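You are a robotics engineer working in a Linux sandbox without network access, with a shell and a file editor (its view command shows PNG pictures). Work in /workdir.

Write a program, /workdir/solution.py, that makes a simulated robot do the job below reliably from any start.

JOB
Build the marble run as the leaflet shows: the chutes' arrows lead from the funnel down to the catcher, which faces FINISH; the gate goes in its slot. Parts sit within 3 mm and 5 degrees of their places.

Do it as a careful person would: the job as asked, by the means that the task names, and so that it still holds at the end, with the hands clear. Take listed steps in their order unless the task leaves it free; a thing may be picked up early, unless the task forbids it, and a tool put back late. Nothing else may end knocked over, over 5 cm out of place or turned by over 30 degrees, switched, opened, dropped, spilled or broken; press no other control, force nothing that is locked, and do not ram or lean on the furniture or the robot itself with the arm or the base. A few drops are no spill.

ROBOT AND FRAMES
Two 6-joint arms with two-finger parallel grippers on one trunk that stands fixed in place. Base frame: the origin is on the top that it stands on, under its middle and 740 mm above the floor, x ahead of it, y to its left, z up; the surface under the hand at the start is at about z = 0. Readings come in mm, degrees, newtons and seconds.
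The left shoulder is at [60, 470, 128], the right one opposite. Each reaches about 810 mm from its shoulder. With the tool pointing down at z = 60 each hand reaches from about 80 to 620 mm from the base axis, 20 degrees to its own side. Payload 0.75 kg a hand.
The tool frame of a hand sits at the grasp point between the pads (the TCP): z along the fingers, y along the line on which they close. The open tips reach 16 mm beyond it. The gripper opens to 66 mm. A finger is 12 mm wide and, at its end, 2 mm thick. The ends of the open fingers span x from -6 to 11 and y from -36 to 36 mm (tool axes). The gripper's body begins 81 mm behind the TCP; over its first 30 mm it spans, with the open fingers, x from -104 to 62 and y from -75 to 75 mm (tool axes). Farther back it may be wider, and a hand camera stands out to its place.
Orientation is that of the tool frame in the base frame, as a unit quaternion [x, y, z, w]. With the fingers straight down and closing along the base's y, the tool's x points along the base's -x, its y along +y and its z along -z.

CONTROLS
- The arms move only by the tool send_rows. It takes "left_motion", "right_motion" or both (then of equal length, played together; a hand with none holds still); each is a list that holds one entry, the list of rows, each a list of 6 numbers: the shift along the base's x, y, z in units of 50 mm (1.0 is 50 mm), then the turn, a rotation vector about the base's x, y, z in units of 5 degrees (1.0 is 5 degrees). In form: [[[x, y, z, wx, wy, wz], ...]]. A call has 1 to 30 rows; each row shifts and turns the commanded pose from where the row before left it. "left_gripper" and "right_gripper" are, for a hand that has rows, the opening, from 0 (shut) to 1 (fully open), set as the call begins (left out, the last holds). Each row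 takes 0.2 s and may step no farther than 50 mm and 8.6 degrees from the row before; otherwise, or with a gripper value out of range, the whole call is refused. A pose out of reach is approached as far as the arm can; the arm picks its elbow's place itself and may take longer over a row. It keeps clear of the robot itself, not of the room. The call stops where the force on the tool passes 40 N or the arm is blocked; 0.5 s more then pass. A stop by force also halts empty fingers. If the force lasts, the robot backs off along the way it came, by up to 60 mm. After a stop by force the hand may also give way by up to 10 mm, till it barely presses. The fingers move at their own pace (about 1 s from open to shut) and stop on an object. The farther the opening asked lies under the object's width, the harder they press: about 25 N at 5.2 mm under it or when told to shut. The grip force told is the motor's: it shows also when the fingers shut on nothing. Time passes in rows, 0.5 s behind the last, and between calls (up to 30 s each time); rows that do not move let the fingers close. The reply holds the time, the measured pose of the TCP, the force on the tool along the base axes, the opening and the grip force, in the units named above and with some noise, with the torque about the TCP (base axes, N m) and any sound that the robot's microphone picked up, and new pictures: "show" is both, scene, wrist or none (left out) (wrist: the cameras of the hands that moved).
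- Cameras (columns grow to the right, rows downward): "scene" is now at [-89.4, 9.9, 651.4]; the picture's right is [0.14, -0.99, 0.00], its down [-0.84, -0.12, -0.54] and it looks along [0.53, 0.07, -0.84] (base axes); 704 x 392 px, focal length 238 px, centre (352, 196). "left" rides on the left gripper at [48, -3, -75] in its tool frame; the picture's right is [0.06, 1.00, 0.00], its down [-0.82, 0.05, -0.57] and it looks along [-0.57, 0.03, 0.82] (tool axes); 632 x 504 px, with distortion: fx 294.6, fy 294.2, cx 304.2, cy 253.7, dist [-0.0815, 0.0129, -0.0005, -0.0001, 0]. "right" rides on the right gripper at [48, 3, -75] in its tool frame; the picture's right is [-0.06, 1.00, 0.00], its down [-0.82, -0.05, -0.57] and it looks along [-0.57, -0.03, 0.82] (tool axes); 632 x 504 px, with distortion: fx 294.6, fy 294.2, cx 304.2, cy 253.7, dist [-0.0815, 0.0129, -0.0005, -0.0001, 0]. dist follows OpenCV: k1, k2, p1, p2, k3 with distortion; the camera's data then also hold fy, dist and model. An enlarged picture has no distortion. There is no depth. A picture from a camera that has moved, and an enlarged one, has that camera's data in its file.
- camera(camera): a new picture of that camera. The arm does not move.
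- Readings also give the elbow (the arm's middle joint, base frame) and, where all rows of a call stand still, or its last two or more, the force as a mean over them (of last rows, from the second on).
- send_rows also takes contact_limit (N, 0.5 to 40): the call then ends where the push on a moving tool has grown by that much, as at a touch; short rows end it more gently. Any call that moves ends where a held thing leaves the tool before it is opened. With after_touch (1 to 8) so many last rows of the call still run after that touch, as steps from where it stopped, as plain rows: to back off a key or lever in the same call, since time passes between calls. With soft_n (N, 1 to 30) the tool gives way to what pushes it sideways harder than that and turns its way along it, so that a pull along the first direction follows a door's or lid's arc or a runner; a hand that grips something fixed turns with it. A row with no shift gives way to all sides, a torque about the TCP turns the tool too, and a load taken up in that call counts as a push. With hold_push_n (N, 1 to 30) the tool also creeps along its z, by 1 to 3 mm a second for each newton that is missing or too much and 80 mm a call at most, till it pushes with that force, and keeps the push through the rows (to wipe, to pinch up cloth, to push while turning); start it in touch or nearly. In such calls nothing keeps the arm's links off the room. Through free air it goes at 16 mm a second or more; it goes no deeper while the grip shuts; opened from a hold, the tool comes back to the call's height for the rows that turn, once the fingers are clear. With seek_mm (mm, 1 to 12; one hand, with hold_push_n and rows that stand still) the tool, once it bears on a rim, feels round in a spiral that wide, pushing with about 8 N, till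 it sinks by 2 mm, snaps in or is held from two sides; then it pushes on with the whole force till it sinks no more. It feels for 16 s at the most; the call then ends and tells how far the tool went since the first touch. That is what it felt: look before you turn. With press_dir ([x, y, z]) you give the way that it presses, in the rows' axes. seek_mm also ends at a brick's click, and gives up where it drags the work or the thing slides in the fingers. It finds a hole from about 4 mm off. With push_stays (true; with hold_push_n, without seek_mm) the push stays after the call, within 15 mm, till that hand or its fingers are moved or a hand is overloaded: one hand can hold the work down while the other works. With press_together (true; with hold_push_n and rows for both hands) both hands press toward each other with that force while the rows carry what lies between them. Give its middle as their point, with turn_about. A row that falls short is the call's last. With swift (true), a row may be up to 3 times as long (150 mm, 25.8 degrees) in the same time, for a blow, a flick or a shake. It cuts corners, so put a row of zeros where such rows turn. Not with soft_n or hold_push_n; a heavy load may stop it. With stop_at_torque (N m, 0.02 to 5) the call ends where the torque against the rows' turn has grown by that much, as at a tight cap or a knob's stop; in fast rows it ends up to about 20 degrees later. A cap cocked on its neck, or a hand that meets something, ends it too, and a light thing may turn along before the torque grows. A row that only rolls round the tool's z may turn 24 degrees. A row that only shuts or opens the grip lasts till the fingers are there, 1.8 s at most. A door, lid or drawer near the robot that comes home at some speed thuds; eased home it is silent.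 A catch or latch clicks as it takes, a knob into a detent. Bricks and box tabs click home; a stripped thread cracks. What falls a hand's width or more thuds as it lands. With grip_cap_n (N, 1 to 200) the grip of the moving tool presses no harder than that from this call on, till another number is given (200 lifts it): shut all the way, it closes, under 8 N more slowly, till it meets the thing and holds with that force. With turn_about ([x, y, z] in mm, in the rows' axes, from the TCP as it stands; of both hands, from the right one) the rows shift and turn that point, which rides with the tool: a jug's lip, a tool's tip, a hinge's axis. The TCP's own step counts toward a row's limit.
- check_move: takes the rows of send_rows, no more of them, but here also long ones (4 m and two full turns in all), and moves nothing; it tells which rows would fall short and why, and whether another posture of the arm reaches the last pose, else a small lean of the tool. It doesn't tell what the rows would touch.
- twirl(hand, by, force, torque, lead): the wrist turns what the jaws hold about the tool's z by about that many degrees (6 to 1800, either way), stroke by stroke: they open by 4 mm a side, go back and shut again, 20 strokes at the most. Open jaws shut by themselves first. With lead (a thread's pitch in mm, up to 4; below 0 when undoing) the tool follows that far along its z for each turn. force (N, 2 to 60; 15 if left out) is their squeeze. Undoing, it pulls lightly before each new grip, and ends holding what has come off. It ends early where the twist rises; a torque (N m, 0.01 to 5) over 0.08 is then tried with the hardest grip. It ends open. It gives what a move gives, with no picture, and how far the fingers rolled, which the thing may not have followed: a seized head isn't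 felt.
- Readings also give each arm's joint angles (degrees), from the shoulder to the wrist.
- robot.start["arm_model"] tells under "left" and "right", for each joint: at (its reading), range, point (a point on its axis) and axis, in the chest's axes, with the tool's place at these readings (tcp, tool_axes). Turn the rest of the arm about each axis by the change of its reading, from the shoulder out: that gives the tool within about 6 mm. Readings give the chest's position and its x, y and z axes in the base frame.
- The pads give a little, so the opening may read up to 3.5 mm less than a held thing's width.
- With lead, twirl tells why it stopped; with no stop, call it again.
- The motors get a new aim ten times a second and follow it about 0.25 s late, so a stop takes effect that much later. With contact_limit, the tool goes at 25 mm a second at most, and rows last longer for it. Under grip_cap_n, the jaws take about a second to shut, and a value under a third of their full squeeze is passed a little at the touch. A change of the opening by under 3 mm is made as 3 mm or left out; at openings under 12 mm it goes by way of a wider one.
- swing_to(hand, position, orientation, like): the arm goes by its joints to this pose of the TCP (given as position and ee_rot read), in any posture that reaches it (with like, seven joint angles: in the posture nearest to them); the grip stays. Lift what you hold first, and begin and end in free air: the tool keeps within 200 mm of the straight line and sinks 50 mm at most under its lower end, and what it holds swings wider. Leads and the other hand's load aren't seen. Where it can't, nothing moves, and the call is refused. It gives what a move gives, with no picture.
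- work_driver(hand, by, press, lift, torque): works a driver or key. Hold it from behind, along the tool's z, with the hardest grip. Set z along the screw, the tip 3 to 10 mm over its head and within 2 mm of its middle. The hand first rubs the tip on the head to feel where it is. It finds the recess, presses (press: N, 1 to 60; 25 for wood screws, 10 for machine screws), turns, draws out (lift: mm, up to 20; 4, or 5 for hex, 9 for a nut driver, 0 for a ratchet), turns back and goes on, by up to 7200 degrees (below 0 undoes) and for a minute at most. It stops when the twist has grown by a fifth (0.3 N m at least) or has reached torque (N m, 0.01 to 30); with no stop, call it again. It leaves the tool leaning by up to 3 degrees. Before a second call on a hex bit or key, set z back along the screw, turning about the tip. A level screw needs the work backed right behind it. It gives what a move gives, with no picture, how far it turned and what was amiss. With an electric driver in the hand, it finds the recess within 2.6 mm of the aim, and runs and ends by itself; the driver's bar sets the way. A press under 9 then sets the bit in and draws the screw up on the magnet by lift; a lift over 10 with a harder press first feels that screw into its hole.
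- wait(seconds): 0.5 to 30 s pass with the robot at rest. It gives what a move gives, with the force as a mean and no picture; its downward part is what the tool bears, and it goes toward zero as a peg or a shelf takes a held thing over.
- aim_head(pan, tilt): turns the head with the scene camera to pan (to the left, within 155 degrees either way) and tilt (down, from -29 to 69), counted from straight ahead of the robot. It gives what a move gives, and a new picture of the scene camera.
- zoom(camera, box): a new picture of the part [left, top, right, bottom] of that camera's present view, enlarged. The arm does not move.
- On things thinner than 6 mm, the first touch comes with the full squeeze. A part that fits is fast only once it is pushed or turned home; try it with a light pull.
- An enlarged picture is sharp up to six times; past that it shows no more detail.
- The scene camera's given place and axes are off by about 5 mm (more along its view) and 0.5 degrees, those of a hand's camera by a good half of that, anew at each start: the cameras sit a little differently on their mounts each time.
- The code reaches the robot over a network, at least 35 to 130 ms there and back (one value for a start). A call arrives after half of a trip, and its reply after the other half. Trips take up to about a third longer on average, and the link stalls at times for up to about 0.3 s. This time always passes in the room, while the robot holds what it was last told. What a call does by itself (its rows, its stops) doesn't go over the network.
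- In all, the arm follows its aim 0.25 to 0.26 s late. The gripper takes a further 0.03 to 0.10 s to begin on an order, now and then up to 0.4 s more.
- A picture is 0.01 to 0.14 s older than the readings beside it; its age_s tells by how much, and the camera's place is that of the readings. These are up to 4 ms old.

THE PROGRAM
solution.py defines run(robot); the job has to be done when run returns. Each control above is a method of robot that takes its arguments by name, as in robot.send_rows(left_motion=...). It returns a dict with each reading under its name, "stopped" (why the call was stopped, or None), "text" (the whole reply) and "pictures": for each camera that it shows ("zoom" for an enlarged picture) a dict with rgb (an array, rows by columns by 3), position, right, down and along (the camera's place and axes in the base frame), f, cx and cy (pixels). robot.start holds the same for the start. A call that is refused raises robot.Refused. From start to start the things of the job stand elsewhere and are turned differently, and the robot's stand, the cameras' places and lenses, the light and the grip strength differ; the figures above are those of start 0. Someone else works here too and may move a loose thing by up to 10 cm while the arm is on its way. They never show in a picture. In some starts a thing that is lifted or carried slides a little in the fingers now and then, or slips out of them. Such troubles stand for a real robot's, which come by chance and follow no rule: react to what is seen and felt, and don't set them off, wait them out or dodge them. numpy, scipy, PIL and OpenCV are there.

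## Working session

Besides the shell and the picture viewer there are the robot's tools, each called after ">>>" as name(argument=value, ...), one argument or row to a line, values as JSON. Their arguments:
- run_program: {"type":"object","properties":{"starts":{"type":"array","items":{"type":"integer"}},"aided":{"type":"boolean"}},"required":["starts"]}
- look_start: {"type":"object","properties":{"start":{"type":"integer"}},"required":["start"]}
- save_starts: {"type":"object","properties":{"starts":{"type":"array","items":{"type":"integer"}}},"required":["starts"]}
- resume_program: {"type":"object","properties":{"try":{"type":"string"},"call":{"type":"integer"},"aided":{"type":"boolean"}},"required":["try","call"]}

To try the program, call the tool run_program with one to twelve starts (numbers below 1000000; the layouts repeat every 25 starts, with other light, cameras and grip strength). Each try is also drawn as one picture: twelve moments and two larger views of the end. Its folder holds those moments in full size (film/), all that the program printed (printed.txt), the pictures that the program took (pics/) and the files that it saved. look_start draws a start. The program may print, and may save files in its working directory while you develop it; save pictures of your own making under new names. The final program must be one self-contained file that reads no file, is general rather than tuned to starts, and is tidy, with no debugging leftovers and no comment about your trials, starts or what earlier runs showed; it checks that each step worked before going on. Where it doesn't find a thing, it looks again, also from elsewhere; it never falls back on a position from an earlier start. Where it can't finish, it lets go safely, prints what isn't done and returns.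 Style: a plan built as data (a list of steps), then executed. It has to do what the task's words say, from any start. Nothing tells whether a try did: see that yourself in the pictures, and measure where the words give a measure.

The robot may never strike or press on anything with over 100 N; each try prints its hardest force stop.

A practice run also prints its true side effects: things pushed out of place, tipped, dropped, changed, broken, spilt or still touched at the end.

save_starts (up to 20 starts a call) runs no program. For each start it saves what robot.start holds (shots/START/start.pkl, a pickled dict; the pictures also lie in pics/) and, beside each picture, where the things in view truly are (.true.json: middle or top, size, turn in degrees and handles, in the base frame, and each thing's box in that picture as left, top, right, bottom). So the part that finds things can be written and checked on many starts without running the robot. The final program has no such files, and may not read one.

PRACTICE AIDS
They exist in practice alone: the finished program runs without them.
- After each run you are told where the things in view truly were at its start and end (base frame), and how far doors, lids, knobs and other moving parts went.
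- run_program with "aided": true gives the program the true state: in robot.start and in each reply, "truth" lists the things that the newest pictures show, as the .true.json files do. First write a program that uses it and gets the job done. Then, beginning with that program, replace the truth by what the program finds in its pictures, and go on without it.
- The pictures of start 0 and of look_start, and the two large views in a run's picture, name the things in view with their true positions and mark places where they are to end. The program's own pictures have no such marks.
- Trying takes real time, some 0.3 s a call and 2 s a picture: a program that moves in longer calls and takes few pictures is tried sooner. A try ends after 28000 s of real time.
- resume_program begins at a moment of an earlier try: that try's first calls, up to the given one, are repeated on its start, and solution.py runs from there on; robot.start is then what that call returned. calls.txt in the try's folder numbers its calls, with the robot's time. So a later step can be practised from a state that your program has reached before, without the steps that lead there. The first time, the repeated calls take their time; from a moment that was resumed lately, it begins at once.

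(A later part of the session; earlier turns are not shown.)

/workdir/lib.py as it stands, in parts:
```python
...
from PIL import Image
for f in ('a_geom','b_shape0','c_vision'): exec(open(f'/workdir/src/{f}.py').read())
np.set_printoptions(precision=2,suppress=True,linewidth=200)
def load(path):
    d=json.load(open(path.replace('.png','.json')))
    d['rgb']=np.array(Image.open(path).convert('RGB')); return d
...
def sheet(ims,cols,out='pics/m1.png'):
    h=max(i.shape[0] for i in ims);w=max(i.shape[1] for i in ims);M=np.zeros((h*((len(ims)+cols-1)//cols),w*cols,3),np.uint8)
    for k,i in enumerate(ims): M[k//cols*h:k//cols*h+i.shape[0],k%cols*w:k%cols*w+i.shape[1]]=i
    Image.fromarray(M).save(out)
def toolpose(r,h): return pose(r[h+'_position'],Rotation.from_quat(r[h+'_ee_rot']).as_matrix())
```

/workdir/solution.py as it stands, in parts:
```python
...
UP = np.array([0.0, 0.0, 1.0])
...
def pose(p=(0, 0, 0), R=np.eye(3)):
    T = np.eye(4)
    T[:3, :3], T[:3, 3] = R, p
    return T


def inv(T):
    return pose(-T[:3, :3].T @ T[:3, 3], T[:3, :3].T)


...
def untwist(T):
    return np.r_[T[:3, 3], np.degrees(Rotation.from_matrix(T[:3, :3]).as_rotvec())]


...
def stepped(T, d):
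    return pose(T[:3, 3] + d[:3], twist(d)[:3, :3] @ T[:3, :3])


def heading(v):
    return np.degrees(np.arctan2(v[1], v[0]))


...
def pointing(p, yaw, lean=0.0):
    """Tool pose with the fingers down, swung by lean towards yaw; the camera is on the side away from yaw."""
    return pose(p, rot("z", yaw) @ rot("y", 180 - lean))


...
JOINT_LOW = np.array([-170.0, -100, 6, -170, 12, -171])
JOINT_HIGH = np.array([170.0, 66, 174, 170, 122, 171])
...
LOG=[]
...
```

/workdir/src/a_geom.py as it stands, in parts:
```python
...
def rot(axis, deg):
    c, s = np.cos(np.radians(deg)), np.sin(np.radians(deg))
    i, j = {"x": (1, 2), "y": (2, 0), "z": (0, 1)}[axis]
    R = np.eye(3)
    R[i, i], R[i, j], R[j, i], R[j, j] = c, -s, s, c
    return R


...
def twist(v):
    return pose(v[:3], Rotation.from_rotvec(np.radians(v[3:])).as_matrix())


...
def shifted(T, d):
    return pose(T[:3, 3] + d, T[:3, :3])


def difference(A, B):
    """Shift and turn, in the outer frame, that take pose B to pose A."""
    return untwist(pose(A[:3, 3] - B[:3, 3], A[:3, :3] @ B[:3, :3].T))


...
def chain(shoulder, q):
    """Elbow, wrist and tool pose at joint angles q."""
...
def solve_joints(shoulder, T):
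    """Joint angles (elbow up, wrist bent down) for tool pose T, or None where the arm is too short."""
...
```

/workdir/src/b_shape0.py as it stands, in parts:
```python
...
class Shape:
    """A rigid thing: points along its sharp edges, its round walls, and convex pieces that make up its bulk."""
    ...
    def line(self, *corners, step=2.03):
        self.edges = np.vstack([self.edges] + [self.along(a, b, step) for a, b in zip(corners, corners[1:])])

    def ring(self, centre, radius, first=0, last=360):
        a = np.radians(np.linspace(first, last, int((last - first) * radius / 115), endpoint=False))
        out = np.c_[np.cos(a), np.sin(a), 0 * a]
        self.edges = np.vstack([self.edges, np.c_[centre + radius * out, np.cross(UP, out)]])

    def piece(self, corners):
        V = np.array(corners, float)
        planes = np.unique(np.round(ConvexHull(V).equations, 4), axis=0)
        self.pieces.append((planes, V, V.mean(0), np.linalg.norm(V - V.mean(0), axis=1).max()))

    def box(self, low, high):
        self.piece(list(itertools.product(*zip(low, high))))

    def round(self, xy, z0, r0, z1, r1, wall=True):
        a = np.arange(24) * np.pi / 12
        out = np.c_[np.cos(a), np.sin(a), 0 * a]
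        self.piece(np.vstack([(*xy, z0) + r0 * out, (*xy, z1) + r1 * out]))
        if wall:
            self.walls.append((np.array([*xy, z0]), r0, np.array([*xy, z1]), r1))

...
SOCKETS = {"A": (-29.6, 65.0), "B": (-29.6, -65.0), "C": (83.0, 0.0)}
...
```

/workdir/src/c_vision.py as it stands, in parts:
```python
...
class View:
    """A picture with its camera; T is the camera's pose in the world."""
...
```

View /workdir/pics/m1.png

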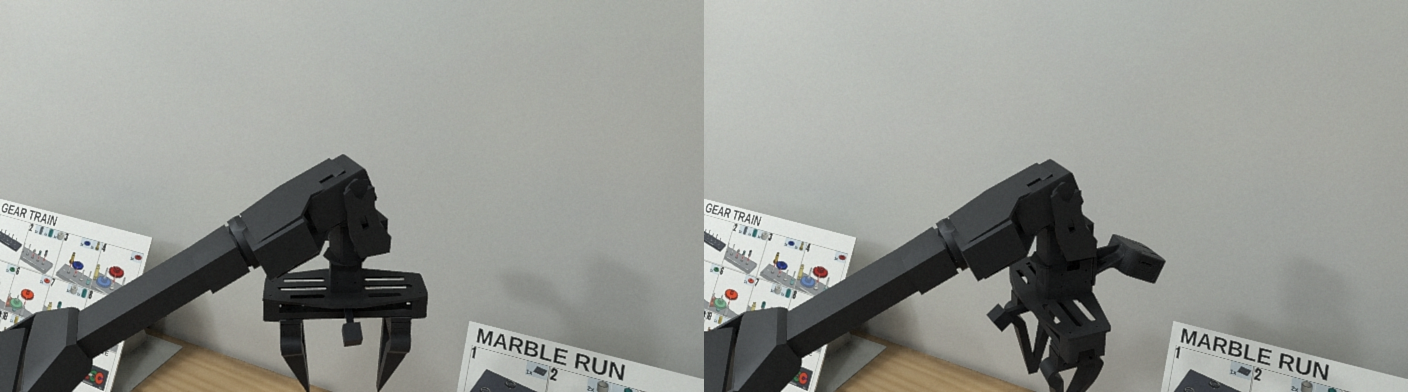

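```bash
cd /workdir && cat > t15.py <<'E'
from lib import *
OFF={(14,'left'):[-0.8,-0.4,4.3,0.3,-0.8,-0.2],(14,'right'):[0.2,0.1,6.2,-0.1,-0.9,0.1],(4,'left'):[-0.8,0.7,14.5,1.4,-0.5,-0.1],(4,'right'):[-0.7,-1.3,7.,-0.7,-0.8,0.],(3,'left'):[-1.1,0.8,9.,0.7,-1.,0.],(3,'right'):[-0.8,-1.3,7.1,-0.9,-0.6,0.1]}
def jac(sh,q):
    T=chain(sh,q)[2];return np.array([difference(chain(sh,q+1e-3*e)[2],T)/1e-3 for e in np.eye(6)]).T
for (s,side),p in OFF.items():
    L=pickle.load(open(f'runs/009_start{s}/log.pkl','rb'));sh=np.array([60,470 if side=='left' else -470,128.]);p=np.array(p)
    l=[x for x in L if x.get('side')==side];off=[];tau=[];F=[]
    for x in l:
        off.append(solve_joints(sh,shifted(chain(sh,x['qc'])[2],p[:3])@twist(np.r_[0,0,0,p[3:]]))-x['q']);J=jac(sh,x['q'])
        tau.append(J[:3].T@np.array(x['r'][side+'_mean force'])*57.3/1000+J[3:].T@np.array(x['r'][side+'_wrist_torque']))
        e,w,T=chain(np.zeros(3),x['q']);u=rot('z',x['q'][0])[:,0];F.append([T[:3,3]@u/500,(T[:3,3]-e)@u/300])
    off,tau,F=np.array(off),np.array(tau),np.array(F);out=[]
    for j in range(6):
        A=np.c_[off[:,j],np.ones(len(l))]
        if j in(1,2):A=np.c_[A,F[:,j-1]]
        c=np.linalg.lstsq(A,tau[:,j],rcond=None)[0];out.append(f"{np.round(c,2)}~{(tau[:,j]-A@c).std():.2f}/{tau[:,j].std():.2f}")
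    print(s,side,*out)
E
python3 t15.py; python3 - <<'E'
import json
for s in range(25):
    for c in ('scene','left'):
        t=json.load(open(f'shots/{s}/pics/000_{c}.true.json'))['things']
        for x in t:
            if 'leaflet' in x['name'] and s<9 or ('leaflet' in x['name'] and x['centre'][1]>250): print(s,c,x['name'],x['centre'],x['size'],x['yaw'])
E
```

```text
14 left [-0.25  0.03]~0.35/0.35 [ 0.16 -0.23  1.18]~0.57/0.61 [-3.33  3.38 -4.3 ]~1.17/2.15 [ 0.03 -0.01]~0.16/0.16 [2.25 0.05]~1.01/1.21 [-0.06 -0.01]~0.03/0.04
14 right [-0.33 -0.19]~0.33/0.33 [-0.02 -0.58  1.46]~0.76/0.83 [-4.33 -1.32 -0.72]~1.29/2.47 [-0.31  0.07]~0.15/0.17 [0.87 0.19]~1.56/1.59 [-0.05  0.01]~0.04/0.04
4 left [-0.89  0.05]~0.44/0.47 [0.5  0.53 0.73]~0.63/0.81 [-4.04 -7.58  3.74]~1.47/2.55 [-0.22 -0.06]~0.15/0.15 [ 3.5  -1.23]~1.53/1.87 [-0.05  0.  ]~0.03/0.03
4 right [-0.64  0.01]~0.33/0.35 [ 0.12 -0.14  0.73]~0.84/0.86 [-3.51  0.09 -1.64]~1.32/2.34 [0.04 0.05]~0.20/0.20 [ 2.11 -0.26]~1.27/1.43 [-0.06  0.  ]~0.03/0.04
3 left [-0.01 -0.04]~0.32/0.32 [-0.13 -0.26  0.68]~0.81/0.83 [-3.25 -1.8   0.06]~1.29/2.03 [-0.18 -0.02]~0.10/0.10 [ 2.12 -0.37]~1.20/1.37 [-0.04 -0.01]~0.03/0.03
3 right [-0.52 -0.01]~0.26/0.28 [-0.01 -0.7   1.45]~0.66/0.69 [-4.4   1.8  -2.14]~0.79/2.30 [-0.07  0.07]~0.16/0.16 [2.97 0.67]~0.94/1.23 [-0.04  0.01]~0.03/0.03
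0 scene marble run leaflet [592.0, -6.0, 133.0] [420.0, 193.0, 265.0] -89.0
0 left marble run leaflet [592.0, -6.0, 133.0] [420.0, 193.0, 265.0] -89.0
1 scene marble run leaflet [582.0, -182.0, 133.0] [420.0, 193.0, 265.0] -90.0
1 left marble run leaflet [582.0, -182.0, 133.0] [420.0, 193.0, 265.0] -90.0
2 scene marble run leaflet [622.0, 30.0, 133.0] [420.0, 193.0, 265.0] -87.0
2 left marble run leaflet [622.0, 30.0, 133.0] [420.0, 193.0, 265.0] -87.0
3 scene marble run leaflet [527.0, -45.0, 133.0] [420.0, 193.0, 265.0] -89.0
3 left marble run leaflet [527.0, -45.0, 133.0] [420.0, 193.0, 265.0] -89.0
4 scene marble run leaflet [573.0, -64.0, 133.0] [420.0, 193.0, 265.0] -91.0
4 left marble run leaflet [573.0, -64.0, 133.0] [420.0, 193.0, 265.0] -91.0
5 scene marble run leaflet [631.0, -121.0, 133.0] [420.0, 193.0, 265.0] -90.0
5 left marble run leaflet [631.0, -121.0, 133.0] [420.0, 193.0, 265.0] -90.0
6 scene marble run leaflet [587.0, 168.0, 133.0] [420.0, 193.0, 265.0] -86.0
6 left marble run leaflet [587.0, 168.0, 133.0] [420.0, 193.0, 265.0] -86.0
8 scene marble run leaflet [624.0, 14.0, 133.0] [420.0, 193.0, 265.0] -88.0
8 left marble run leaflet [624.0, 14.0, 133.0] [420.0, 193.0, 265.0] -88.0
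```

```bash
cd /workdir && ls runs/010_start14/film runs/010_start14 && python3 - <<'E'
from lib import *
f=sorted(glob.glob('runs/010_start14/film/*.png'))
a=np.array(Image.open(f[-1]).convert('RGB'));print(a.shape,f[-2:])
b=load(sorted(glob.glob('runs/009_start3/pics/*scene.png'))[1])['rgb']
c=load(sorted(glob.glob('runs/010_start14/pics/*zoom.png'))[0])['rgb']
sheet([a,np.array(Image.open(f[0]).convert('RGB')),b,c],2)
E
```

```text
runs/010_start14:
calls.txt
film
film.png
log.pkl
pics
printed.txt
solution.py

runs/010_start14/film:
00_0s.png
01_22s.png
02_43s.png
03_73s.png
04_91s.png
05_118s.png
06_143s.png
07_179s.png
08_218s.png
09_273s.png
10_325s.png
11_387s.png
(400, 640, 3) ['runs/010_start14/film/10_325s.png', 'runs/010_start14/film/11_387s.png']
```

View /workdir/pics/m1.png

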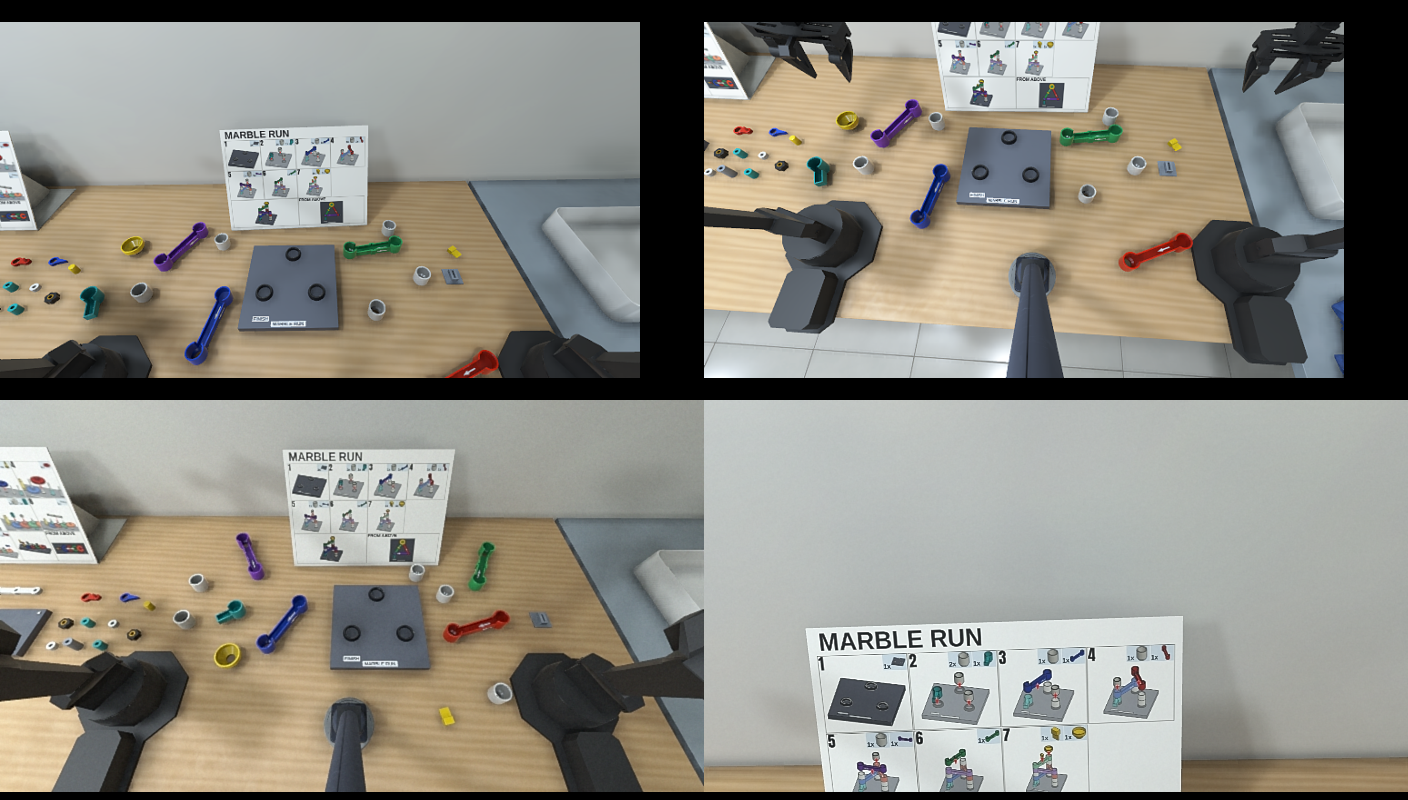

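```bash
cd /workdir && python3 - <<'E'
s=open('src/b_shape0.py').read()
head=s.split('SOCKETS = ')[0]
body='''SOCKETS = {"A": (-29.6, 65.0), "B": (-29.6, -65.0), "C": (83.0, 0.0)}
PLATE, SOCKET_TOP, SPIGOT, STOREY, SLOT_FLOOR = 21.3, 31.0, 8.0, 32.0, 14.0


def make_board():
    s, w = Shape(), 114.6
    s.box((-w, -w, 0), (w, w, PLATE))
    s.line(*[(x * w, y * w, PLATE) for x, y in ((-1, -1), (1, -1), (1, 1), (-1, 1), (-1, -1))], step=3)
    for xy in SOCKETS.values():
        s.round(xy, PLATE, 22, SOCKET_TOP, 19, wall=False)
        for z, radius in ((PLATE, 22), (SOCKET_TOP, 19), (SOCKET_TOP, 16.3)):
            s.ring((*xy, z), radius)
    return s


def add_cup(s, x, notch=None):
    """A socket on a spigot; notch is the heading in which a trough leaves it."""
    s.round((x, 0), SPIGOT + 0.2, 19, 40, 19)
    s.round((x, 0), 0, 14.6, SPIGOT, 14.6, wall=False)
    for z, radius, gap in ((40, 19, 28), (40, 16.35, 32), (SPIGOT + 0.2, 19, 38)):
        s.ring((x, 0, z), radius, *((0, 360) if notch is None else (notch + gap, notch + 360 - gap)))


def make_column():
    s = Shape()
    add_cup(s, 0)
    return s


def make_catcher():
    s = Shape()
    add_cup(s, 0, notch=0)
    s.box((16, -11, SPIGOT), (53.1, 11, 24.5))
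    for x, y, z in ((53.1, 11, 24.5), (50.4, 8.1, 24.5), (53.1, 11, SPIGOT)):
        s.line((18, y, z), (x, y, z), (x, -y, z), (18, -y, z))
    return s


def make_funnel():
    s = Shape()
    s.round((0, 0), 19.8, 28.4, 32, 28.4)
    s.round((0, 0), SPIGOT, 19, 19.8, 28.4)
    s.round((0, 0), 0, 14.6, SPIGOT, 14.6, wall=False)
    for z, radius in ((32, 28.4), (32, 25.4), (19.8, 28.4), (SPIGOT, 19)):
        s.ring((0, 0, z), radius)
    return s


def make_chute(slotted=False):
    """Runs from its inlet at -x down to its outlet at +x, the way that its arrows point."""
    s = Shape()
    add_cup(s, -65, notch=0)
    add_cup(s, 65, notch=180)

    def rim(x, y, below=0.0):
        return x, y, 26.75 - 0.053 * x - below

    s.piece([p for x in (-49, 49) for y in (-11, 11) for p in (rim(x, y, 12.3), (x, y, SPIGOT))])
    arrow = ((-42, 0), (-42, 1.45), (-21, 1.45), (-21, 3.15), (-11, 0))
    for side in (-1, 1):
        s.piece([p for x in (-49, 49) for y in (8, 11) for p in (rim(x, side * y), (x, side * y, SPIGOT))])
        for x0, x1 in ((-44, -9), (9, 44)) if slotted else ((-44, 44),):
            s.line(rim(x0, side * 11), rim(x1, side * 11))
            s.line(rim(x0, side * 8), rim(x1, side * 8))
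            s.line((x0, side * 11, SPIGOT), (x1, side * 11, SPIGOT))
        s.line(*[rim(x, side * y, 12.2) for x, y in arrow], step=1.5)
        if slotted:
            s.piece([p for x in (-7, 7) for y in (11, 13.9) for p in (rim(x, side * y), (x, side * y, SPIGOT))])
            for x, near, far in ((6.9, 11, 13.9), (1.9, 8, 11)):
                s.line(*[rim(a, side * y) for a, y in ((-x, near), (-x, far), (x, far), (x, near))], step=1.1)
    return s


def make_gate():
    """Stands on the tip of its blade, which lies across x."""
    s = Shape()
    low, high = np.array([-6.7, -10.2, 19.3]), np.array([6.7, 10.2, 32.7])
    s.box(low, high)
    for a, b in itertools.combinations(np.array(list(itertools.product(*zip(low, high)))), 2):
        if np.count_nonzero(a - b) == 1:
            s.line(a + 0.08 * (b - a), b + 0.08 * (a - b), step=1.1)
    s.piece([(side * x, edge * y, z) for x, y, z in ((0.5, 8.8, 0), (1.6, 10.3, 1.5), (1.6, 10.3, 19.3))
             for side in (-1, 1) for edge in (-1, 1)])
    for side in (-1, 1):
        s.line((side * 0.5, -8.5, 0), (side * 0.5, 8.5, 0), step=1.1)
        for edge in (-1, 1):
            s.line((side * 1.6, edge * 10.3, 2), (side * 1.6, edge * 10.3, 19), step=1.1)
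    return s


def make_leaflet():
    """A card that leans back on its stand; the origin is the middle of its foot."""
    s = Shape()
    s.line(*[(x, y, z) for x, y, z in ((0, -210, 2), (0, 210, 2), (134, 210, 265), (134, -210, 265), (0, -210, 2))], step=6)
    s.piece([(x, y, z) for x, z in ((0, 0), (0, 2), (134, 265), (195, 0)) for y in (-210, 210)])
    return s


def make_robot():
    """The trunk and the arms' bases."""
    s = Shape()
    s.round((0, 0), 0, 46, 8, 46)
    s.round((0, 0), 0, 30, 150, 30)
    s.piece([(x + dx, y, z) for x, z in ((0, 140), (-165, 640)) for dx in (-25, 25) for y in (-25, 25)])
    for y in (-470, 470):
        s.round((60, y), 0, 108, 20, 108)
        s.round((60, y), 0, 72, 150, 62)
        s.box((-150, y - 48, 0), (20, y + 48, 75))
    return s


def make_fingers(gap):
    """The fingers as the hand's camera sees them, in the tool frame."""
    s = Shape()
    for side in (-1, 1):
        def at(x, out, z):
            return x, side * (gap / 2 + out), z

        s.line(at(-1.05, 0, 15.3), at(-24.2, 6.5, -48), step=1.5)
        s.line(at(0, 0, 16.3), at(8, 0, 16.3), step=0.7)
        s.line(at(9, 2.9, 15.3), at(16.5, 19.1, -22), step=1.5)
        s.piece([at(-0.7, 0, 16.3), at(8.8, 0, 16.3), at(8.8, 2.4, 16.3), at(-28, 7.8, -60), at(22, 7, -60),
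                 at(23, 35, -58), at(-28, 35, -60)])
        s.piece([at(x, out, z) for x, z in ((33, -50), (30, -43), (23, -38), (0, -80), (33, -80)) for out in (6, 28)])
    return s


def hand_balls(gap):
    """The hand as balls (x, y, z, radius) in the tool frame: the fingers first, then the body."""
    fingers = []
    for z in (16.3, 10, 3, -5, -13, -22, -34, -48, -64):
        back, front, out = (np.interp(z, (-64, -48, -22, 16.3), v)
                            for v in ((-29, -24, -15, -1), (33, 31, 17, 9), (35, 30, 19, 2.5)))
        fingers += [(x, side * (gap / 2 + y), z, 0) for x in (back, (back + front) / 2, front)
                    for y in (0, out) for side in (-1, 1)]
    body = [(x, y, -98, 20) for x in (-16, 16) for y in (-58, -29, 0, 29, 58)]
    body += [(53, 0, -83, 17), (-52, 0, -112, 24), (-82, 0, -106, 28), (0, 0, -140, 38), (0, 0, -195, 48)]
    return np.array(fingers), np.array(body, float)


'''
open('src/b_shapes.py','w').write(head+body)
E
git init -q . 2>/dev/null; mv src/b_shape0.py old_b_shape0.py; sed -i "s/b_shape0/b_shapes/" lib.py
cat > src/e_arm.py <<'E'
# ---------------------------------------------------------------- an arm

class Trouble(Exception):
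    """Something did not go as planned."""


FRICTION = np.array([0.16, 1.0, 0.47, 0.18, 0.23, 0.18])
SAG = np.array([0.0, 1.0, -0.5, 0.0, 0.1, 0.0])
SAG_PER_REACH = -2.3 / 500
ERROR_SPREAD = np.r_[2, 1.5, 1.5, 3, 3, 3, 4, 4, 4, 0.3, 0.3, 0.3, 6, 6, 2, 0.4, 0.4]


class Arm:
    """One arm. Joint angles are those of the readings; tool and camera poses are true ones, in the world.

    The joints are soft and stick, so the aim leads each joint by its sag and its friction, which a Kalman filter
    keeps up to date. The readings are off by joint offsets and by the mounts, which sights of the board give.
    """

    def __init__(self, robot, side):
        self.robot, self.side = robot, side
        self.shoulder = np.array(robot.start["arm_model"][side]["point"][1]) + robot.start["chest position"]
        self.park = np.array([np.sign(self.shoulder[1]) * 60, -30, 100, 0, 100, 0])
        self.read(robot.start)
        self.mount = inv(self.told) @ View(robot.start["pictures"][side]).told
        self.lens, self.errors, self.sights, self.gain = self.mount, np.zeros(17), [], None
        self.sag, self.friction = SAG.copy(), FRICTION.copy()
        self.doubt = np.diag(np.square(np.r_[np.zeros(6), 0.05, 0.3, 0.3, 0.1, 0.2, 0.1, 0.25 * FRICTION]))
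        self.lose_aim(shifted(self.told, 8 * UP))

    def read(self, reply):
        self.told = pose(reply[self.side + "_position"], Rotation.from_quat(reply[self.side + "_ee_rot"]).as_matrix())
        self.q = solve_joints(self.shoulder, self.told)
        if self.q is None:
            self.q = np.delete(reply[self.side + "_joint angles"], 2)
        self.gap = reply[self.side + "_finger_gap"]
        self.force = np.array(reply.get(self.side + "_mean force", reply[self.side + "_contact_force"]))

    def lose_aim(self, likeliest_aim):
        self.aim, self.lead = likeliest_aim, np.zeros(6)
        self.doubt[:6], self.doubt[:, :6] = 0, 0
        self.doubt[:6, :6] = np.diag(np.square([3, 3, 6, 1, 1, 0.5]))

    def camera_at(self, q, errors=None):
        e = self.errors if errors is None else errors
        return twist(np.r_[e[12:], 0]) @ chain(self.shoulder, q + e[:6])[2] @ self.mount @ twist(e[6:12])

    def tool_at(self, q):
        return self.camera_at(q) @ inv(self.lens)

    @property
    def tool(self):
        return self.tool_at(self.q)

    def joints_for(self, T, margin=0.0):
        e = self.errors
        q = solve_joints(self.shoulder, inv(twist(np.r_[e[12:], 0])) @ T @ self.lens @ inv(self.mount @ twist(e[6:12])))
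        if q is not None and (JOINT_LOW + margin < q - e[:6]).all() and (q - e[:6] < JOINT_HIGH - margin).all():
            return q - e[:6]
        return None

    def learn_errors(self, camera, information):
        """Take in one more sight: where the camera truly is at the present joint angles."""
        values, vectors = np.linalg.eigh(np.linalg.inv(np.linalg.inv(information) + np.diag([0.3] * 3 + [0.02] * 3)))
        self.sights = (self.sights + [(self.q, inv(camera), (vectors * np.sqrt(values)).T)])[-40:]

        def residuals(e):
            return np.concatenate([W @ untwist(self.camera_at(q, e) @ back) for q, back, W in self.sights] + [e / ERROR_SPREAD])

        self.errors = least_squares(residuals, self.errors, loss="soft_l1", f_scale=2, max_nfev=12).x

    def droop(self, q):
        reach = np.linalg.norm(chain(np.zeros(3), q)[2][:2, 3])
        return self.sag + SAG_PER_REACH * reach * np.eye(6)[1]

    def learn_friction(self, start, ways):
        """Update the aim, the sag and the friction from where the joints that last moved one way have come to rest."""
        aimed = solve_joints(self.shoulder, self.aim)
        nudged = [solve_joints(self.shoulder, stepped(self.aim, 0.01 * e)) for e in np.eye(6)]
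        if any(q is None for q in [aimed, *nudged]):
            return
        self.doubt[6:12, 6:12] += np.diag(np.square(FRICTION ** 0.5 * min(0.04 + 0.02 * abs(self.q - start).max(), 0.3)))
        H = np.c_[-(np.array(nudged) - aimed).T / 0.01, np.eye(6), np.diag(ways)]
        surprise = aimed - self.q - self.droop(self.q) - ways * self.friction
        used = (ways != 0) & (abs(self.q - start) > 0.08) & (abs(surprise) < 4)
        H = H[used]
        gain = self.doubt @ H.T @ np.linalg.inv(H @ self.doubt @ H.T + 0.06**2 * np.eye(len(H)))
        change = gain @ surprise[used]
        self.doubt -= gain @ H @ self.doubt
        self.aim, self.sag = stepped(self.aim, change[:6]), self.sag + change[6:12]
        self.friction = np.clip(self.friction + change[12:], 0.3 * FRICTION, 2 * FRICTION)
        aimed = solve_joints(self.shoulder, self.aim)
        if aimed is not None:
            self.lead = aimed - self.q - self.droop(self.q)

    def send(self, aims, rest=1, opening=None, **options):
        """Play the aims as rows, and tell whether the arm was free to follow them."""
        rows = []
        for aim in aims:
            d = difference(aim, self.aim)
            n = int(max(np.linalg.norm(d[:3]) / 49, np.linalg.norm(d[3:]) / 8.4)) + 1
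            rows += [(d / n / [50, 50, 50, 5, 5, 5]).tolist()] * n
            self.aim = aim
        rows += [[0.0] * 6] * rest
        if opening is not None:
            options[self.side + "_gripper"] = float(np.clip(opening / 66, 0, 1))
        for k in range(0, len(rows), 30):
            self.reply = self.robot.send_rows(**{self.side + "_motion": [rows[k:k + 30]]}, **options)
            self.read(self.reply)
            if self.reply["stopped"] or any("out of reach" in key for key in self.reply):
                self.lose_aim(shifted(self.told, 4 * UP))
                return False
        return True

    def follow(self, path, pace=36.0, free=True, **options):
        """Go through the joint waypoints, at most pace mm a row, and ease into the last."""
        start, here, ways, lead, aims = self.q, self.q, np.zeros(6), self.lead, []
        for k, goal in enumerate(path):
            length = max(abs(goal - here) @ [8, 8, 7, 0, 0, 0] / 1.4, abs(goal - here).max() * 5, 1e-3)
            marks = list(np.linspace(0, 1, int(length / pace) + 2)[1:])
            if k == len(path) - 1:
                marks[-1:-1] = [1 - left / length for left in (14, 4, 1) if 1.5 * left < length * marks[0]]
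            moving = abs(goal - here) > 0.03
            ways = np.where(moving, np.sign(goal - here), ways)
            lead = np.where(moving, ways * self.friction, lead)
            for t in marks:
                q = here + t * (goal - here)
                aims.append(chain(self.shoulder, q + self.droop(q) + lead)[2])
            here = goal
        self.lead = lead
        if not self.send(aims, **options):
            return False
        if free:
            self.learn_friction(start, ways)
        return True
E
cat > build.sh <<'E'
#!/bin/bash
# usage: build.sh [extra file]; concatenates src/*.py (and an extra file) into solution.py
cd /workdir && cat src/*.py $1 > solution.py && python3 -c "import ast;ast.parse(open('/workdir/solution.py').read())"
E
chmod +x build.sh
cat > exp3.py <<'E'
import pickle
def run(robot):
    rng=np.random.default_rng(int(robot.start['left_position'][0]));LOG=[];D={}
    arms={h:Arm(robot,h) for h in ('left','right')}
    for h,a in arms.items():
        a.follow([np.clip(solve_joints(a.shoulder,shifted(a.told,[0,0,70])),JOINT_LOW,JOINT_HIGH),a.park])
    r=robot.aim_head(pan=0,tilt=60);D['scene']=r['pictures']['scene'];D['tiles']=[]
    for j in range(4):
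        for i in range(4): D['tiles'].append(robot.zoom(camera='scene',box=[176*i,98*j,176*(i+1),98*(j+1)])['pictures']['zoom'])
    D['start']=robot.start
    for h,a in arms.items():
        for n in range(3):
            T=pointing((rng.uniform(230,330),np.sign(a.shoulder[1])*rng.uniform(0,200),150),heading(np.array([300,0])-a.shoulder[:2])+rng.uniform(-90,90),0)
            def to(T,tag):
                q=a.joints_for(T)
                if q is None: return
                q0=a.q;ok=a.follow([q],rest=2);LOG.append(dict(side=h,tag=tag,q0=q0,qt=q,q=a.q,e=difference(a.tool,T),ok=ok,fr=a.friction.copy(),sag=a.sag.copy(),F=a.force))
            to(shifted(T,[0,0,40]),'far');to(shifted(T,[0,0,15]),'down');T=shifted(T,np.r_[rng.normal(size=2)*2,0]);to(shifted(T,[0,0,5]),'near');to(shifted(T,[0,0,4]),'fix');to(shifted(T,[0,0,3]),'fix2');to(shifted(T,[0,0,-8]),'in')
        a.follow([a.park])
    D['log']=LOG;pickle.dump(D,open('log.pkl','wb'))
E
./build.sh exp3.py
```

```text
(no output)
```

>>> run_program(
  starts=[25,38],
)

```text
start 25: the program crashed; ended at 9 s after 2 calls; force stops 0; side effects: none; picture: runs/011_start25/film.png
truly, at the start (base frame, mm): tower column middle [65.0, -96.0, 20.0], turned -37.0 degrees; tower column middle [355.0, -368.0, 20.0], turned -68.0 degrees; tower column middle [453.0, -132.0, 20.0], turned 96.0 degrees; tower column middle [249.0, 216.0, 20.0], turned 168.0 degrees; tower column middle [54.0, 186.0, 20.0], turned -160.0 degrees; marble chute middle [509.0, 296.0, 20.0], turned -178.0 degrees; marble chute middle [370.0, -233.0, 20.0], turned -101.0 degrees; marble chute middle [589.0, 427.0, 20.0], turned 83.0 degrees; marble chute middle [533.0, -359.0, 20.0], turned -102.0 degrees; marble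 catcher middle [273.0, 313.0, 20.0], turned 65.0 degrees; start funnel middle [217.0, 481.0, 16.0], turned -163.0 degrees; start gate middle [471.0, -371.0, 7.0], turned 110.0 degrees; marble run board middle [335.0, 30.0, 16.0], turned -90.0 degrees; marble run leaflet middle [592.0, -6.0, 133.0], turned -89.0 degrees; gate rest middle [451.0, -339.0, 8.0], turned -120.0 degrees
truly, at the end (base frame, mm): tower column middle [65.0, -96.0, 20.0], turned -37.0 degrees; tower column middle [355.0, -368.0, 20.0], turned -68.0 degrees; tower column middle [453.0, -132.0, 20.0], turned 96.0 degrees; tower column middle [249.0, 216.0, 20.0], turned 168.0 degrees; tower column middle [54.0, 186.0, 20.0], turned -160.0 degrees; marble chute middle [509.0, 296.0, 20.0], turned -178.0 degrees; marble chute middle [370.0, -233.0, 20.0], turned -101.0 degrees; marble chute middle [589.0, 427.0, 20.0], turned 83.0 degrees; marble chute middle [533.0, -359.0, 20.0], turned -102.0 degrees; marble catcher middle [273.0, 313.0, 20.0], turned 65.0 degrees; start funnel middle [217.0, 481.0, 16.0], turned -163.0 degrees; start gate middle [471.0, -371.0, 7.0], turned 110.0 degrees; marble run board middle [335.0, 30.0, 16.0], turned -90.0 degrees; marble run leaflet middle [592.0, -6.0, 133.0], turned -89.0 degrees; medium spacer middle [275.0, 700.0, 12.0], turned -90.0 degrees; long spacer middle [275.0, 760.0, 17.0], turned -90.0 degrees
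Traceback (most recent call last):
  File "solution.py", line 650, in run
    a.follow([np.clip(solve_joints(a.shoulder,shifted(a.told,[0,0,70])),JOINT_LOW,JOINT_HIGH),a.park])
              ~~~~~~~^^^^^^^^^^^^^^^^^^^^^^^^^^^^^^^^^^^^^^^^^^^^^^^^^^^^^^^^^^^^^^^^^^^^^^^^
TypeError: '>=' not supported between instances of 'NoneType' and 'float'

start 38: the program ran to its end; ended at 108 s after 61 calls; force stops 0; side effects: none; picture: runs/011_start38/film.png
truly, at the start (base frame, mm): tower column middle [87.0, -183.0, 20.0], turned -88.0 degrees; tower column middle [-41.0, -388.0, 20.0], turned 157.0 degrees; tower column middle [88.0, -258.0, 20.0], turned -126.0 degrees; tower column middle [371.0, 233.0, 20.0], turned -140.0 degrees; tower column middle [-89.0, 160.0, 20.0], turned 108.0 degrees; marble chute middle [118.0, 220.0, 20.0], turned -113.0 degrees; marble chute middle [187.0, -296.0, 20.0], turned 94.0 degrees; marble chute middle [280.0, 205.0, 20.0], turned -88.0 degrees; marble chute middle [340.0, -377.0, 20.0], turned -31.0 degrees; marble catcher middle [136.0, 349.0, 20.0], turned -174.0 degrees; start funnel middle [310.0, 444.0, 16.0], turned -31.0 degrees; start gate middle [261.0, -225.0, 7.0], turned -15.0 degrees; marble run leaflet middle [454.0, -74.0, 133.0], turned -82.0 degrees; gate rest middle [205.0, -445.0, 8.0], turned -90.0 degrees; marble run board middle [185.0, -20.0, 16.0], turned -90.0 degrees
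truly, at the end (base frame, mm): tower column middle [87.0, -183.0, 20.0], turned -88.0 degrees; tower column middle [-41.0, -388.0, 20.0], turned 157.0 degrees; tower column middle [88.0, -258.0, 20.0], turned -126.0 degrees; tower column middle [371.0, 233.0, 20.0], turned -140.0 degrees; tower column middle [-89.0, 160.0, 20.0], turned 108.0 degrees; marble chute middle [118.0, 220.0, 20.0], turned -113.0 degrees; marble chute middle [187.0, -296.0, 20.0], turned 94.0 degrees; marble chute middle [280.0, 205.0, 20.0], turned -88.0 degrees; marble chute middle [340.0, -377.0, 20.0], turned -31.0 degrees; marble catcher middle [136.0, 349.0, 20.0], turned -174.0 degrees; start funnel middle [310.0, 444.0, 16.0], turned -31.0 degrees; start gate middle [261.0, -225.0, 7.0], turned -15.0 degrees; long spacer middle [125.0, 710.0, 17.0], turned -90.0 degrees; medium spacer middle [125.0, 650.0, 12.0], turned -90.0 degrees; medium spacer middle [185.0, 710.0, 12.0], turned -90.0 degrees; short spacer middle [185.0, 650.0, 6.0], turned -90.0 degrees
```

```bash
cd /workdir && cat > t16.py <<'E'
from lib import *
import sys
for p in sys.argv[1:]:
    D=pickle.load(open(p+'/log.pkl','rb'))
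    for l in D['log']: print(l['side'][0],l['tag'].ljust(4),int(l['ok']),'dq',np.round(l['qt']-l['q0'],1),'err',np.round(l['q']-l['qt'],2),'xyz',np.round(l['e'][:3],1), np.round(l['fr'],2) if l['tag']=='in' else '')
E
python3 t16.py runs/011_start38
```

```text
l far  1 dq [-126.5   50.5  -30.3    1.2   -9.3   52.2] err [ 0.43  0.57 -0.95 -0.48  0.57  0.01] xyz [ 2.5 -1.   0.4] 
l down 1 dq [-0.4 -0.4  5.4  0.5 -5.2 -0. ] err [-0.01 -0.02  0.27 -0.24 -0.15  0.32] xyz [-1.   0.1 -1.2] 
l near 1 dq [ 0.3  1.1  0.   0.2 -1.2 -0.1] err [-0.05 -0.19  0.66 -0.03 -0.13  0.1 ] xyz [-1.5  1.9 -1.9] 
l fix  1 dq [ 0.1  0.2 -0.5  0.  -0.1 -0.1] err [ 0.02 -0.11  0.27  0.24 -0.25  0.15] xyz [ 0.8  0.7 -0.5] 
l fix2 1 dq [-0.   0.1 -0.1 -0.2  0.1 -0.1] err [ 0.16  0.03 -0.03 -0.22 -0.14  0.18] xyz [ 0.7 -0.3 -0.1] 
l in   1 dq [-0.2  0.3  1.7  0.2 -1.8 -0.2] err [ 0.03  0.1  -0.59 -0.09  0.24  0.04] xyz [ 0.6 -1.5  2.2] [0.19 1.   0.38 0.13 0.22 0.19]
l far  1 dq [  15.1  -19.    18.     0.1    1.3 -118.4] err [ 0.21  0.14 -0.31  0.42  0.17  0.41] xyz [2.7 1.2 0.7] 
l down 1 dq [-0.2  0.6  4.2 -0.4 -4.8 -0.4] err [-0.2   0.32  0.07 -0.04 -0.22 -0.29] xyz [-0.6 -1.4 -2.4] 
l near 1 dq [-0.   0.4  1.   0.  -1.5  0.1] err [-0.03  0.06 -0.01  0.23  0.09  0.05] xyz [ 0.3  0.5 -0.3] 
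l fix  1 dq [ 0.  -0.   0.2 -0.2 -0.3 -0.1] err [-0.02  0.16 -0.09 -0.07  0.24  0.13] xyz [-0.5  0.  -0.6] 
l fix2 1 dq [ 0.  -0.1  0.2  0.1 -0.4 -0.1] err [ 0.   -0.11  0.11 -0.13  0.23  0.16] xyz [-1.2  0.7  0.2] 
l in   1 dq [-0.   0.6  1.4  0.1 -2.2 -0.2] err [ 0.02  0.05  0.37 -0.13 -0.61  0.19] xyz [-0.  -0.5 -2.2] [0.15 0.94 0.37 0.09 0.15 0.19]
l far  1 dq [-10.6   7.1 -19.3   0.1  12.4   0.8] err [ 0.08  0.12 -0.34 -0.1   0.27  0.07] xyz [ 0.5 -0.3  0.9] 
l down 1 dq [-0.1  0.4  4.4  0.1 -4.9 -0.1] err [-0.07 -0.31  0.21 -0.11 -0.1  -0.08] xyz [-1.1  0.2  1.2] 
l near 1 dq [ 0.2  1.1  0.5  0.1 -1.5  0.2] err [ 0.   -0.33  0.06 -0.11  0.06 -0.01] xyz [-0.6  0.4  2.1] 
l fix  1 dq [-0.   0.4  0.1  0.1 -0.2  0. ] err [ 0.03 -0.21 -0.07 -0.11  0.08  0.03] xyz [-0.1 -0.   1.9] 
l fix2 1 dq [-0.   0.2  0.2  0.1 -0.3 -0. ] err [ 0.03  0.22 -0.1  -0.15  0.09  0.26] xyz [-0.1 -0.3 -1.1] 
l in   1 dq [-0.   0.2  1.6  0.2 -2.1 -0.3] err [-0.04 -0.07 -0.1  -0.06  0.06  0.17] xyz [-0.3 -0.4  1. ] [0.16 0.94 0.35 0.09 0.12 0.19]
r far  1 dq [125.7  44.4 -21.8  -0.1 -11.8  84.2] err [ 0.3   0.25 -0.24 -0.44 -0.12  0.36] xyz [ 0.   1.8 -0.6] 
r down 1 dq [-0.3  0.2  4.4  0.4 -4.5 -0.4] err [-0.08 -0.09  0.27 -0.12  0.27 -0.02] xyz [ 0.  -2.3 -0.7] 
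r near 1 dq [-0.3 -0.   1.8  0.1 -2.2 -0.3] err [-0.08  0.04  0.35  0.16 -0.11 -0.07] xyz [-0.5 -1.  -2.1] 
r fix  1 dq [ 0.1 -0.  -0.2 -0.2 -0.1  0.1] err [-0.02  0.11 -0.47  0.14  0.28  0.11] xyz [0.1 1.2 1.6] 
r fix2 1 dq [ 0.  -0.1  0.6 -0.1 -0.5 -0.1] err [-0.    0.   -0.33 -0.    0.33 -0.08] xyz [0.1 0.3 1.7] 
r in   1 dq [ 0.   0.4  1.9  0.  -2.3  0.1] err [ 0.15  0.39 -0.31 -0.24  0.33  0.01] xyz [-0.2  0.5 -1.3] [0.15 0.9  0.28 0.18 0.23 0.14]
r far  1 dq [ -5.7  10.9 -26.2   0.2  14.9 -60.1] err [-0.03 -0.77  0.8   0.19 -0.51  0.15] xyz [-1.2 -1.2  2.3] 
r down 1 dq [ 0.   0.7  4.1 -0.2 -4.3 -0.1] err [-0.22 -0.25  0.24 -0.21 -0.56 -0.52] xyz [ 2.7 -0.5  0.9] 
r near 1 dq [ 0.   1.7 -0.7  0.2 -0.4  0.3] err [ 0.03 -0.09  0.07 -0.17  0.17 -0.27] xyz [-0.2 -0.9  0.4] 
r fix  1 dq [-0.   0.1  0.1  0.2 -0.4  0.3] err [-0.06  0.35 -0.34  0.05  0.56 -0.04] xyz [ 0.  -0.6 -1.2] 
r fix2 1 dq [ 0.1 -0.3  0.5 -0.  -0.7  0. ] err [ 0.01  0.29 -0.4  -0.18  0.42  0.3 ] xyz [ 0.5 -0.1 -0.4] 
r in   1 dq [-0.  -0.1  2.2  0.2 -2.4 -0.3] err [ 0.02 -0.05  0.08  0.09 -0.11 -0.18] xyz [-0.4  0.3 -0. ] [0.14 0.86 0.34 0.13 0.26 0.14]
r far  1 dq [ -6.8 -16.9  16.3  -0.1   0.6 -30.8] err [-0.28  0.55  0.24  0.12 -0.22  0.03] xyz [ 1.5 -0.7 -5.2] 
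r down 1 dq [ 0.3  0.   3.8 -0.1 -4.4 -0. ] err [ 0.2  -0.14 -0.56  0.08  0.29  0.09] xyz [-0.6  2.   3.9] 
r near 1 dq [-0.3  0.8  1.6 -0.1 -2.  -0.2] err [-0.   -0.27  0.07  0.02 -0.06 -0.1 ] xyz [-0.2 -0.2  1.6] 
r fix  1 dq [ 0.   0.3  0.1 -0.  -0.1  0.1] err [ 0.   -0.11  0.33 -0.09 -0.43  0.44] xyz [ 0.2 -0.2 -0.9] 
r fix2 1 dq [-0.   0.1 -0.2  0.1  0.3 -0.4] err [ 0.05 -0.13  0.12 -0.05 -0.1   0.12] xyz [-0.3 -0.1  0.3] 
r in   1 dq [-0.   0.6  1.4  0.  -1.9 -0.1] err [ 0.05 -0.25  0.2   0.02 -0.2   0.1 ] xyz [-0.5  0.   0.8] [0.12 0.92 0.34 0.13 0.3  0.11]
```

```bash
cd /workdir && python3 - <<'E'
from lib import *
CAL=pickle.load(open('cal.pkl','rb'))
for s in (14,4):
    L=pickle.load(open(f'runs/009_start{s}/log.pkl','rb'))
    for side in ('left','right'):
        sh,X,_=CAL[s,side];A=[];B=[];P=[];C=[];E=[]
        for x in L:
            if x.get('side')==side and side in x['r'].get('pictures',{}):
                r=x['r'];qj=np.delete(r[side+'_joint angles'],2);T=toolpose(r,side);Tc=View(r['pictures'][side]).told@inv(X)
                A.append(solve_joints(sh,T)-qj);B.append(solve_joints(sh,Tc)-qj);P.append(difference(T,Tc));C.append(difference(chain(sh,qj)[2],Tc));E.append(chain(sh,qj)[0]-r[side+'_elbow'])
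        print(s,side,'tcp-j',np.std(A,0),'cam-j',np.std(B,0),np.mean(B,0),'tcp-cam',np.std(P,0),'j-cam',np.std(C,0))
        # the other arm at rest
        o='right' if side=='left' else 'left'
        R=[x['r'] for x in L if x.get('side')==side and x['tag']=='cal']
        print('   rest',np.std([r[o+'_position'] for r in R],0),np.std([r[o+'_ee_rot'] for r in R],0)*115,np.std([r[o+'_joint angles'] for r in R],0),np.std([r[o+'_elbow'] for r in R],0))
print(r['pictures'][side]['position'],r['pictures'][side]['right'],r['text'][:600])
E
```

```text
14 left tcp-j [ 20.71   0.04   0.06  31.51   0.07 124.01] cam-j [ 20.68   0.2    0.28  31.55   0.14 124.03] [-129.68    0.05   -0.16   19.98    0.05    3.27] tcp-cam [0.48 0.78 0.31 0.08 0.05 0.04] j-cam [  0.52 109.7    0.47  35.68   0.12  86.47]
   rest [0.32 0.53 0.39] [0.04 0.04 0.04 0.11] [0.   0.14 0.   0.05 0.   0.03 0.02] [0.44 0.69 0.44]
14 right tcp-j [0.04 0.05 0.08 0.08 0.08 0.1 ] cam-j [0.08 0.18 0.32 0.06 0.12 0.12] [-0.03 -0.24  0.32  0.02 -0.09 -0.04] tcp-cam [0.67 0.96 0.47 0.08 0.06 0.07] j-cam [0.73 0.91 0.48 0.06 0.05 0.04]
   rest [0.36 0.37 0.18] [0.02 0.   0.09 0.09] [0.05 0.12 0.   0.06 0.05 0.   0.05] [0.24 0.55 0.21]
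4 left tcp-j [ 17.19   0.04   0.09  29.81   0.08 117.24] cam-j [ 17.21   0.07   0.14  29.82   0.09 117.22] [-126.5    -0.2     0.21    6.97   -0.06  -75.52] tcp-cam [0.19 0.22 0.18 0.05 0.05 0.05] j-cam [  0.3  186.1    0.34  31.63   0.04  86.92]
   rest [0.31 0.28 0.38] [0.04 0.   0.1  0.11] [0.05 0.14 0.   0.05 0.   0.03 0.  ] [0.46 0.64 0.48]
4 right tcp-j [0.03 0.05 0.08 0.08 0.09 0.07] cam-j [0.12 0.15 0.24 0.09 0.12 0.14] [ 0.2  -0.06  0.02 -0.14  0.03  0.32] tcp-cam [0.84 0.6  0.36 0.06 0.05 0.03] j-cam [0.86 0.65 0.48 0.06 0.05 0.04]
   rest [0.33 0.46 0.46] [0.05 0.   0.09 0.14] [0.03 0.17 0.   0.06 0.05 0.04 0.02] [0.53 0.91 0.44]
[ 228.3 -239.6  391.8] [0.05 0.99 0.1 ] clock: 182.7
left_position: [165.4, 657.8, 337.8]
left_ee_rot: [-0.502, 0.859, 0.041, 0.088]
left_contact_force: [0.1, 1.0, -0.1]
left_mean force: [0.08, 0.47, 0.4]
left_wrist_torque: [0.01, 0.0, -0.01]
left_finger_gap: 65.9
left_grip_force: 0.1
left_joint angles: [-61.8, -30.2, 0.0, 97.4, 1.2, 101.8, -0.9]
left_elbow: [13.0, 382.0, 417.1]
right_position: [303.9, -239.1, 344.0]
right_ee_rot: [0.006, 0.976, 0.034, 0.214]
right_contact_force: [-0.1, -0.1, -5.0]
right_mean force: [-0.05, 0.07, -4.85]
right_wrist_torque: [0.11, -0.09, 0.04]
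right_finger_gap: 65.9
right_grip_force: 0.1
right_joint 
```

```bash
cd /workdir && python3 - <<'E'
from lib import *
np.set_printoptions(precision=3)
for s in (14,4):
    L=pickle.load(open(f'runs/009_start{s}/log.pkl','rb'))
    for side in ('left','right'):
        X=[untwist(inv(toolpose(x['r'],side))@View(x['r']['pictures'][side]).told) for x in L if x.get('side')==side and side in x['r'].get('pictures',{})]
        st=[x for x in L if 'start' in x][0]['start']
        print(np.mean(X,0),np.std(X,0),'start',untwist(inv(toolpose(st,side))@View(st['pictures'][side]).told),st['pictures'][side].get('age_s'))
print(st['pictures'][side]['right'],st['pictures'][side].keys())
R=[x['r'] for x in L if 'r' in x]
for r in R[3:16]+R[16:36:5]: print(r['clock'],r['right_position'],r['right_joint angles'],r['right_contact_force'])
E
```

```text
[ 47.105  -2.989 -75.963 -28.108 -26.462  83.649] [0.416 0.676 0.212 0.04  0.066 0.052] start [ 47.509  -3.596 -75.937 -28.013 -26.505  83.586] 0.051
[ 47.886   2.04  -74.579 -26.856 -28.566  90.189] [0.81  0.847 0.285 0.068 0.052 0.064] start [ 46.436   2.027 -74.543 -26.849 -28.58   90.283] 0.034
[ 47.812  -2.686 -76.085 -28.115 -26.473  83.627] [0.225 0.294 0.175 0.044 0.058 0.044] start [ 47.851  -2.329 -76.054 -28.061 -26.46   83.552] 0.044
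[ 48.089   3.158 -74.728 -26.891 -28.52   90.187] [0.808 0.661 0.294 0.063 0.045 0.049] start [ 48.59    3.399 -74.543 -26.94  -28.673  90.202] 0.045
[ 0.058  0.998 -0.009] dict_keys(['position', 'right', 'down', 'along', 'f', 'cx', 'cy', 'fy', 'dist', 'model', 'age_s', 'rgb'])
18.5 [166.0, -659.4, 329.2] [-61.3, -30.3, 0.0, 99.2, 0.6, 100.4, -1.3] [1.7, -2.8, 3.5]
21.7 [165.8, -659.3, 329.0] [-61.4, -30.4, 0.0, 99.2, 0.6, 100.4, -1.3] [1.5, -2.1, 2.6]
23.6 [165.7, -659.2, 329.0] [-61.4, -30.4, 0.0, 99.3, 0.6, 100.4, -1.3] [1.1, -1.8, 3.1]
27.6 [165.5, -659.1, 328.9] [-61.4, -30.5, 0.0, 99.3, 0.6, 100.3, -1.3] [2.9, -2.2, 2.1]
30.2 [165.4, -658.9, 328.9] [-61.4, -30.5, 0.0, 99.3, 0.6, 100.3, -1.3] [1.4, -1.2, 1.5]
33.7 [165.3, -658.8, 329.0] [-61.4, -30.5, 0.0, 99.3, 0.6, 100.3, -1.3] [1.5, -1.9, 2.3]
38.1 [165.2, -658.7, 329.1] [-61.4, -30.6, 0.0, 99.4, 0.6, 100.3, -1.3] [0.7, -1.6, 0.6]
39.5 [165.1, -658.7, 329.1] [-61.4, -30.6, 0.0, 99.4, 0.6, 100.3, -1.3] [0.8, -0.6, 0.8]
42.8 [165.1, -658.6, 329.2] [-61.4, -30.6, 0.0, 99.4, 0.6, 100.3, -1.3] [1.1, -1.2, 0.4]
45.8 [165.0, -658.6, 329.2] [-61.4, -30.7, 0.0, 99.4, 0.6, 100.3, -1.3] [0.7, -1.0, -0.1]
49.9 [164.9, -658.5, 329.4] [-61.4, -30.7, 0.0, 99.4, 0.6, 100.3, -1.3] [0.7, -1.7, 1.2]
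51.5 [164.9, -658.5, 329.4] [-61.4, -30.7, 0.0, 99.4, 0.6, 100.3, -1.3] [0.8, -1.2, 0.3]
53.7 [164.9, -658.4, 329.4] [-61.4, -30.7, 0.0, 99.4, 0.6, 100.3, -1.3] [-0.1, -1.4, -0.1]
55.4 [164.9, -658.6, 329.6] [-61.4, -30.7, 0.0, 99.4, 0.6, 100.3, -1.3] [0.7, -0.8, -0.9]
67.8 [164.8, -658.4, 329.8] [-61.5, -30.8, 0.0, 99.4, 0.6, 100.3, -1.3] [-0.8, -0.6, 0.8]
81.6 [164.7, -658.3, 330.1] [-61.5, -30.9, 0.0, 99.4, 0.6, 100.3, -1.3] [0.4, -0.3, 0.4]
92.9 [164.6, -658.3, 330.2] [-61.5, -30.9, 0.0, 99.4, 0.6, 100.3, -1.3] [0.1, -0.7, 0.8]
```

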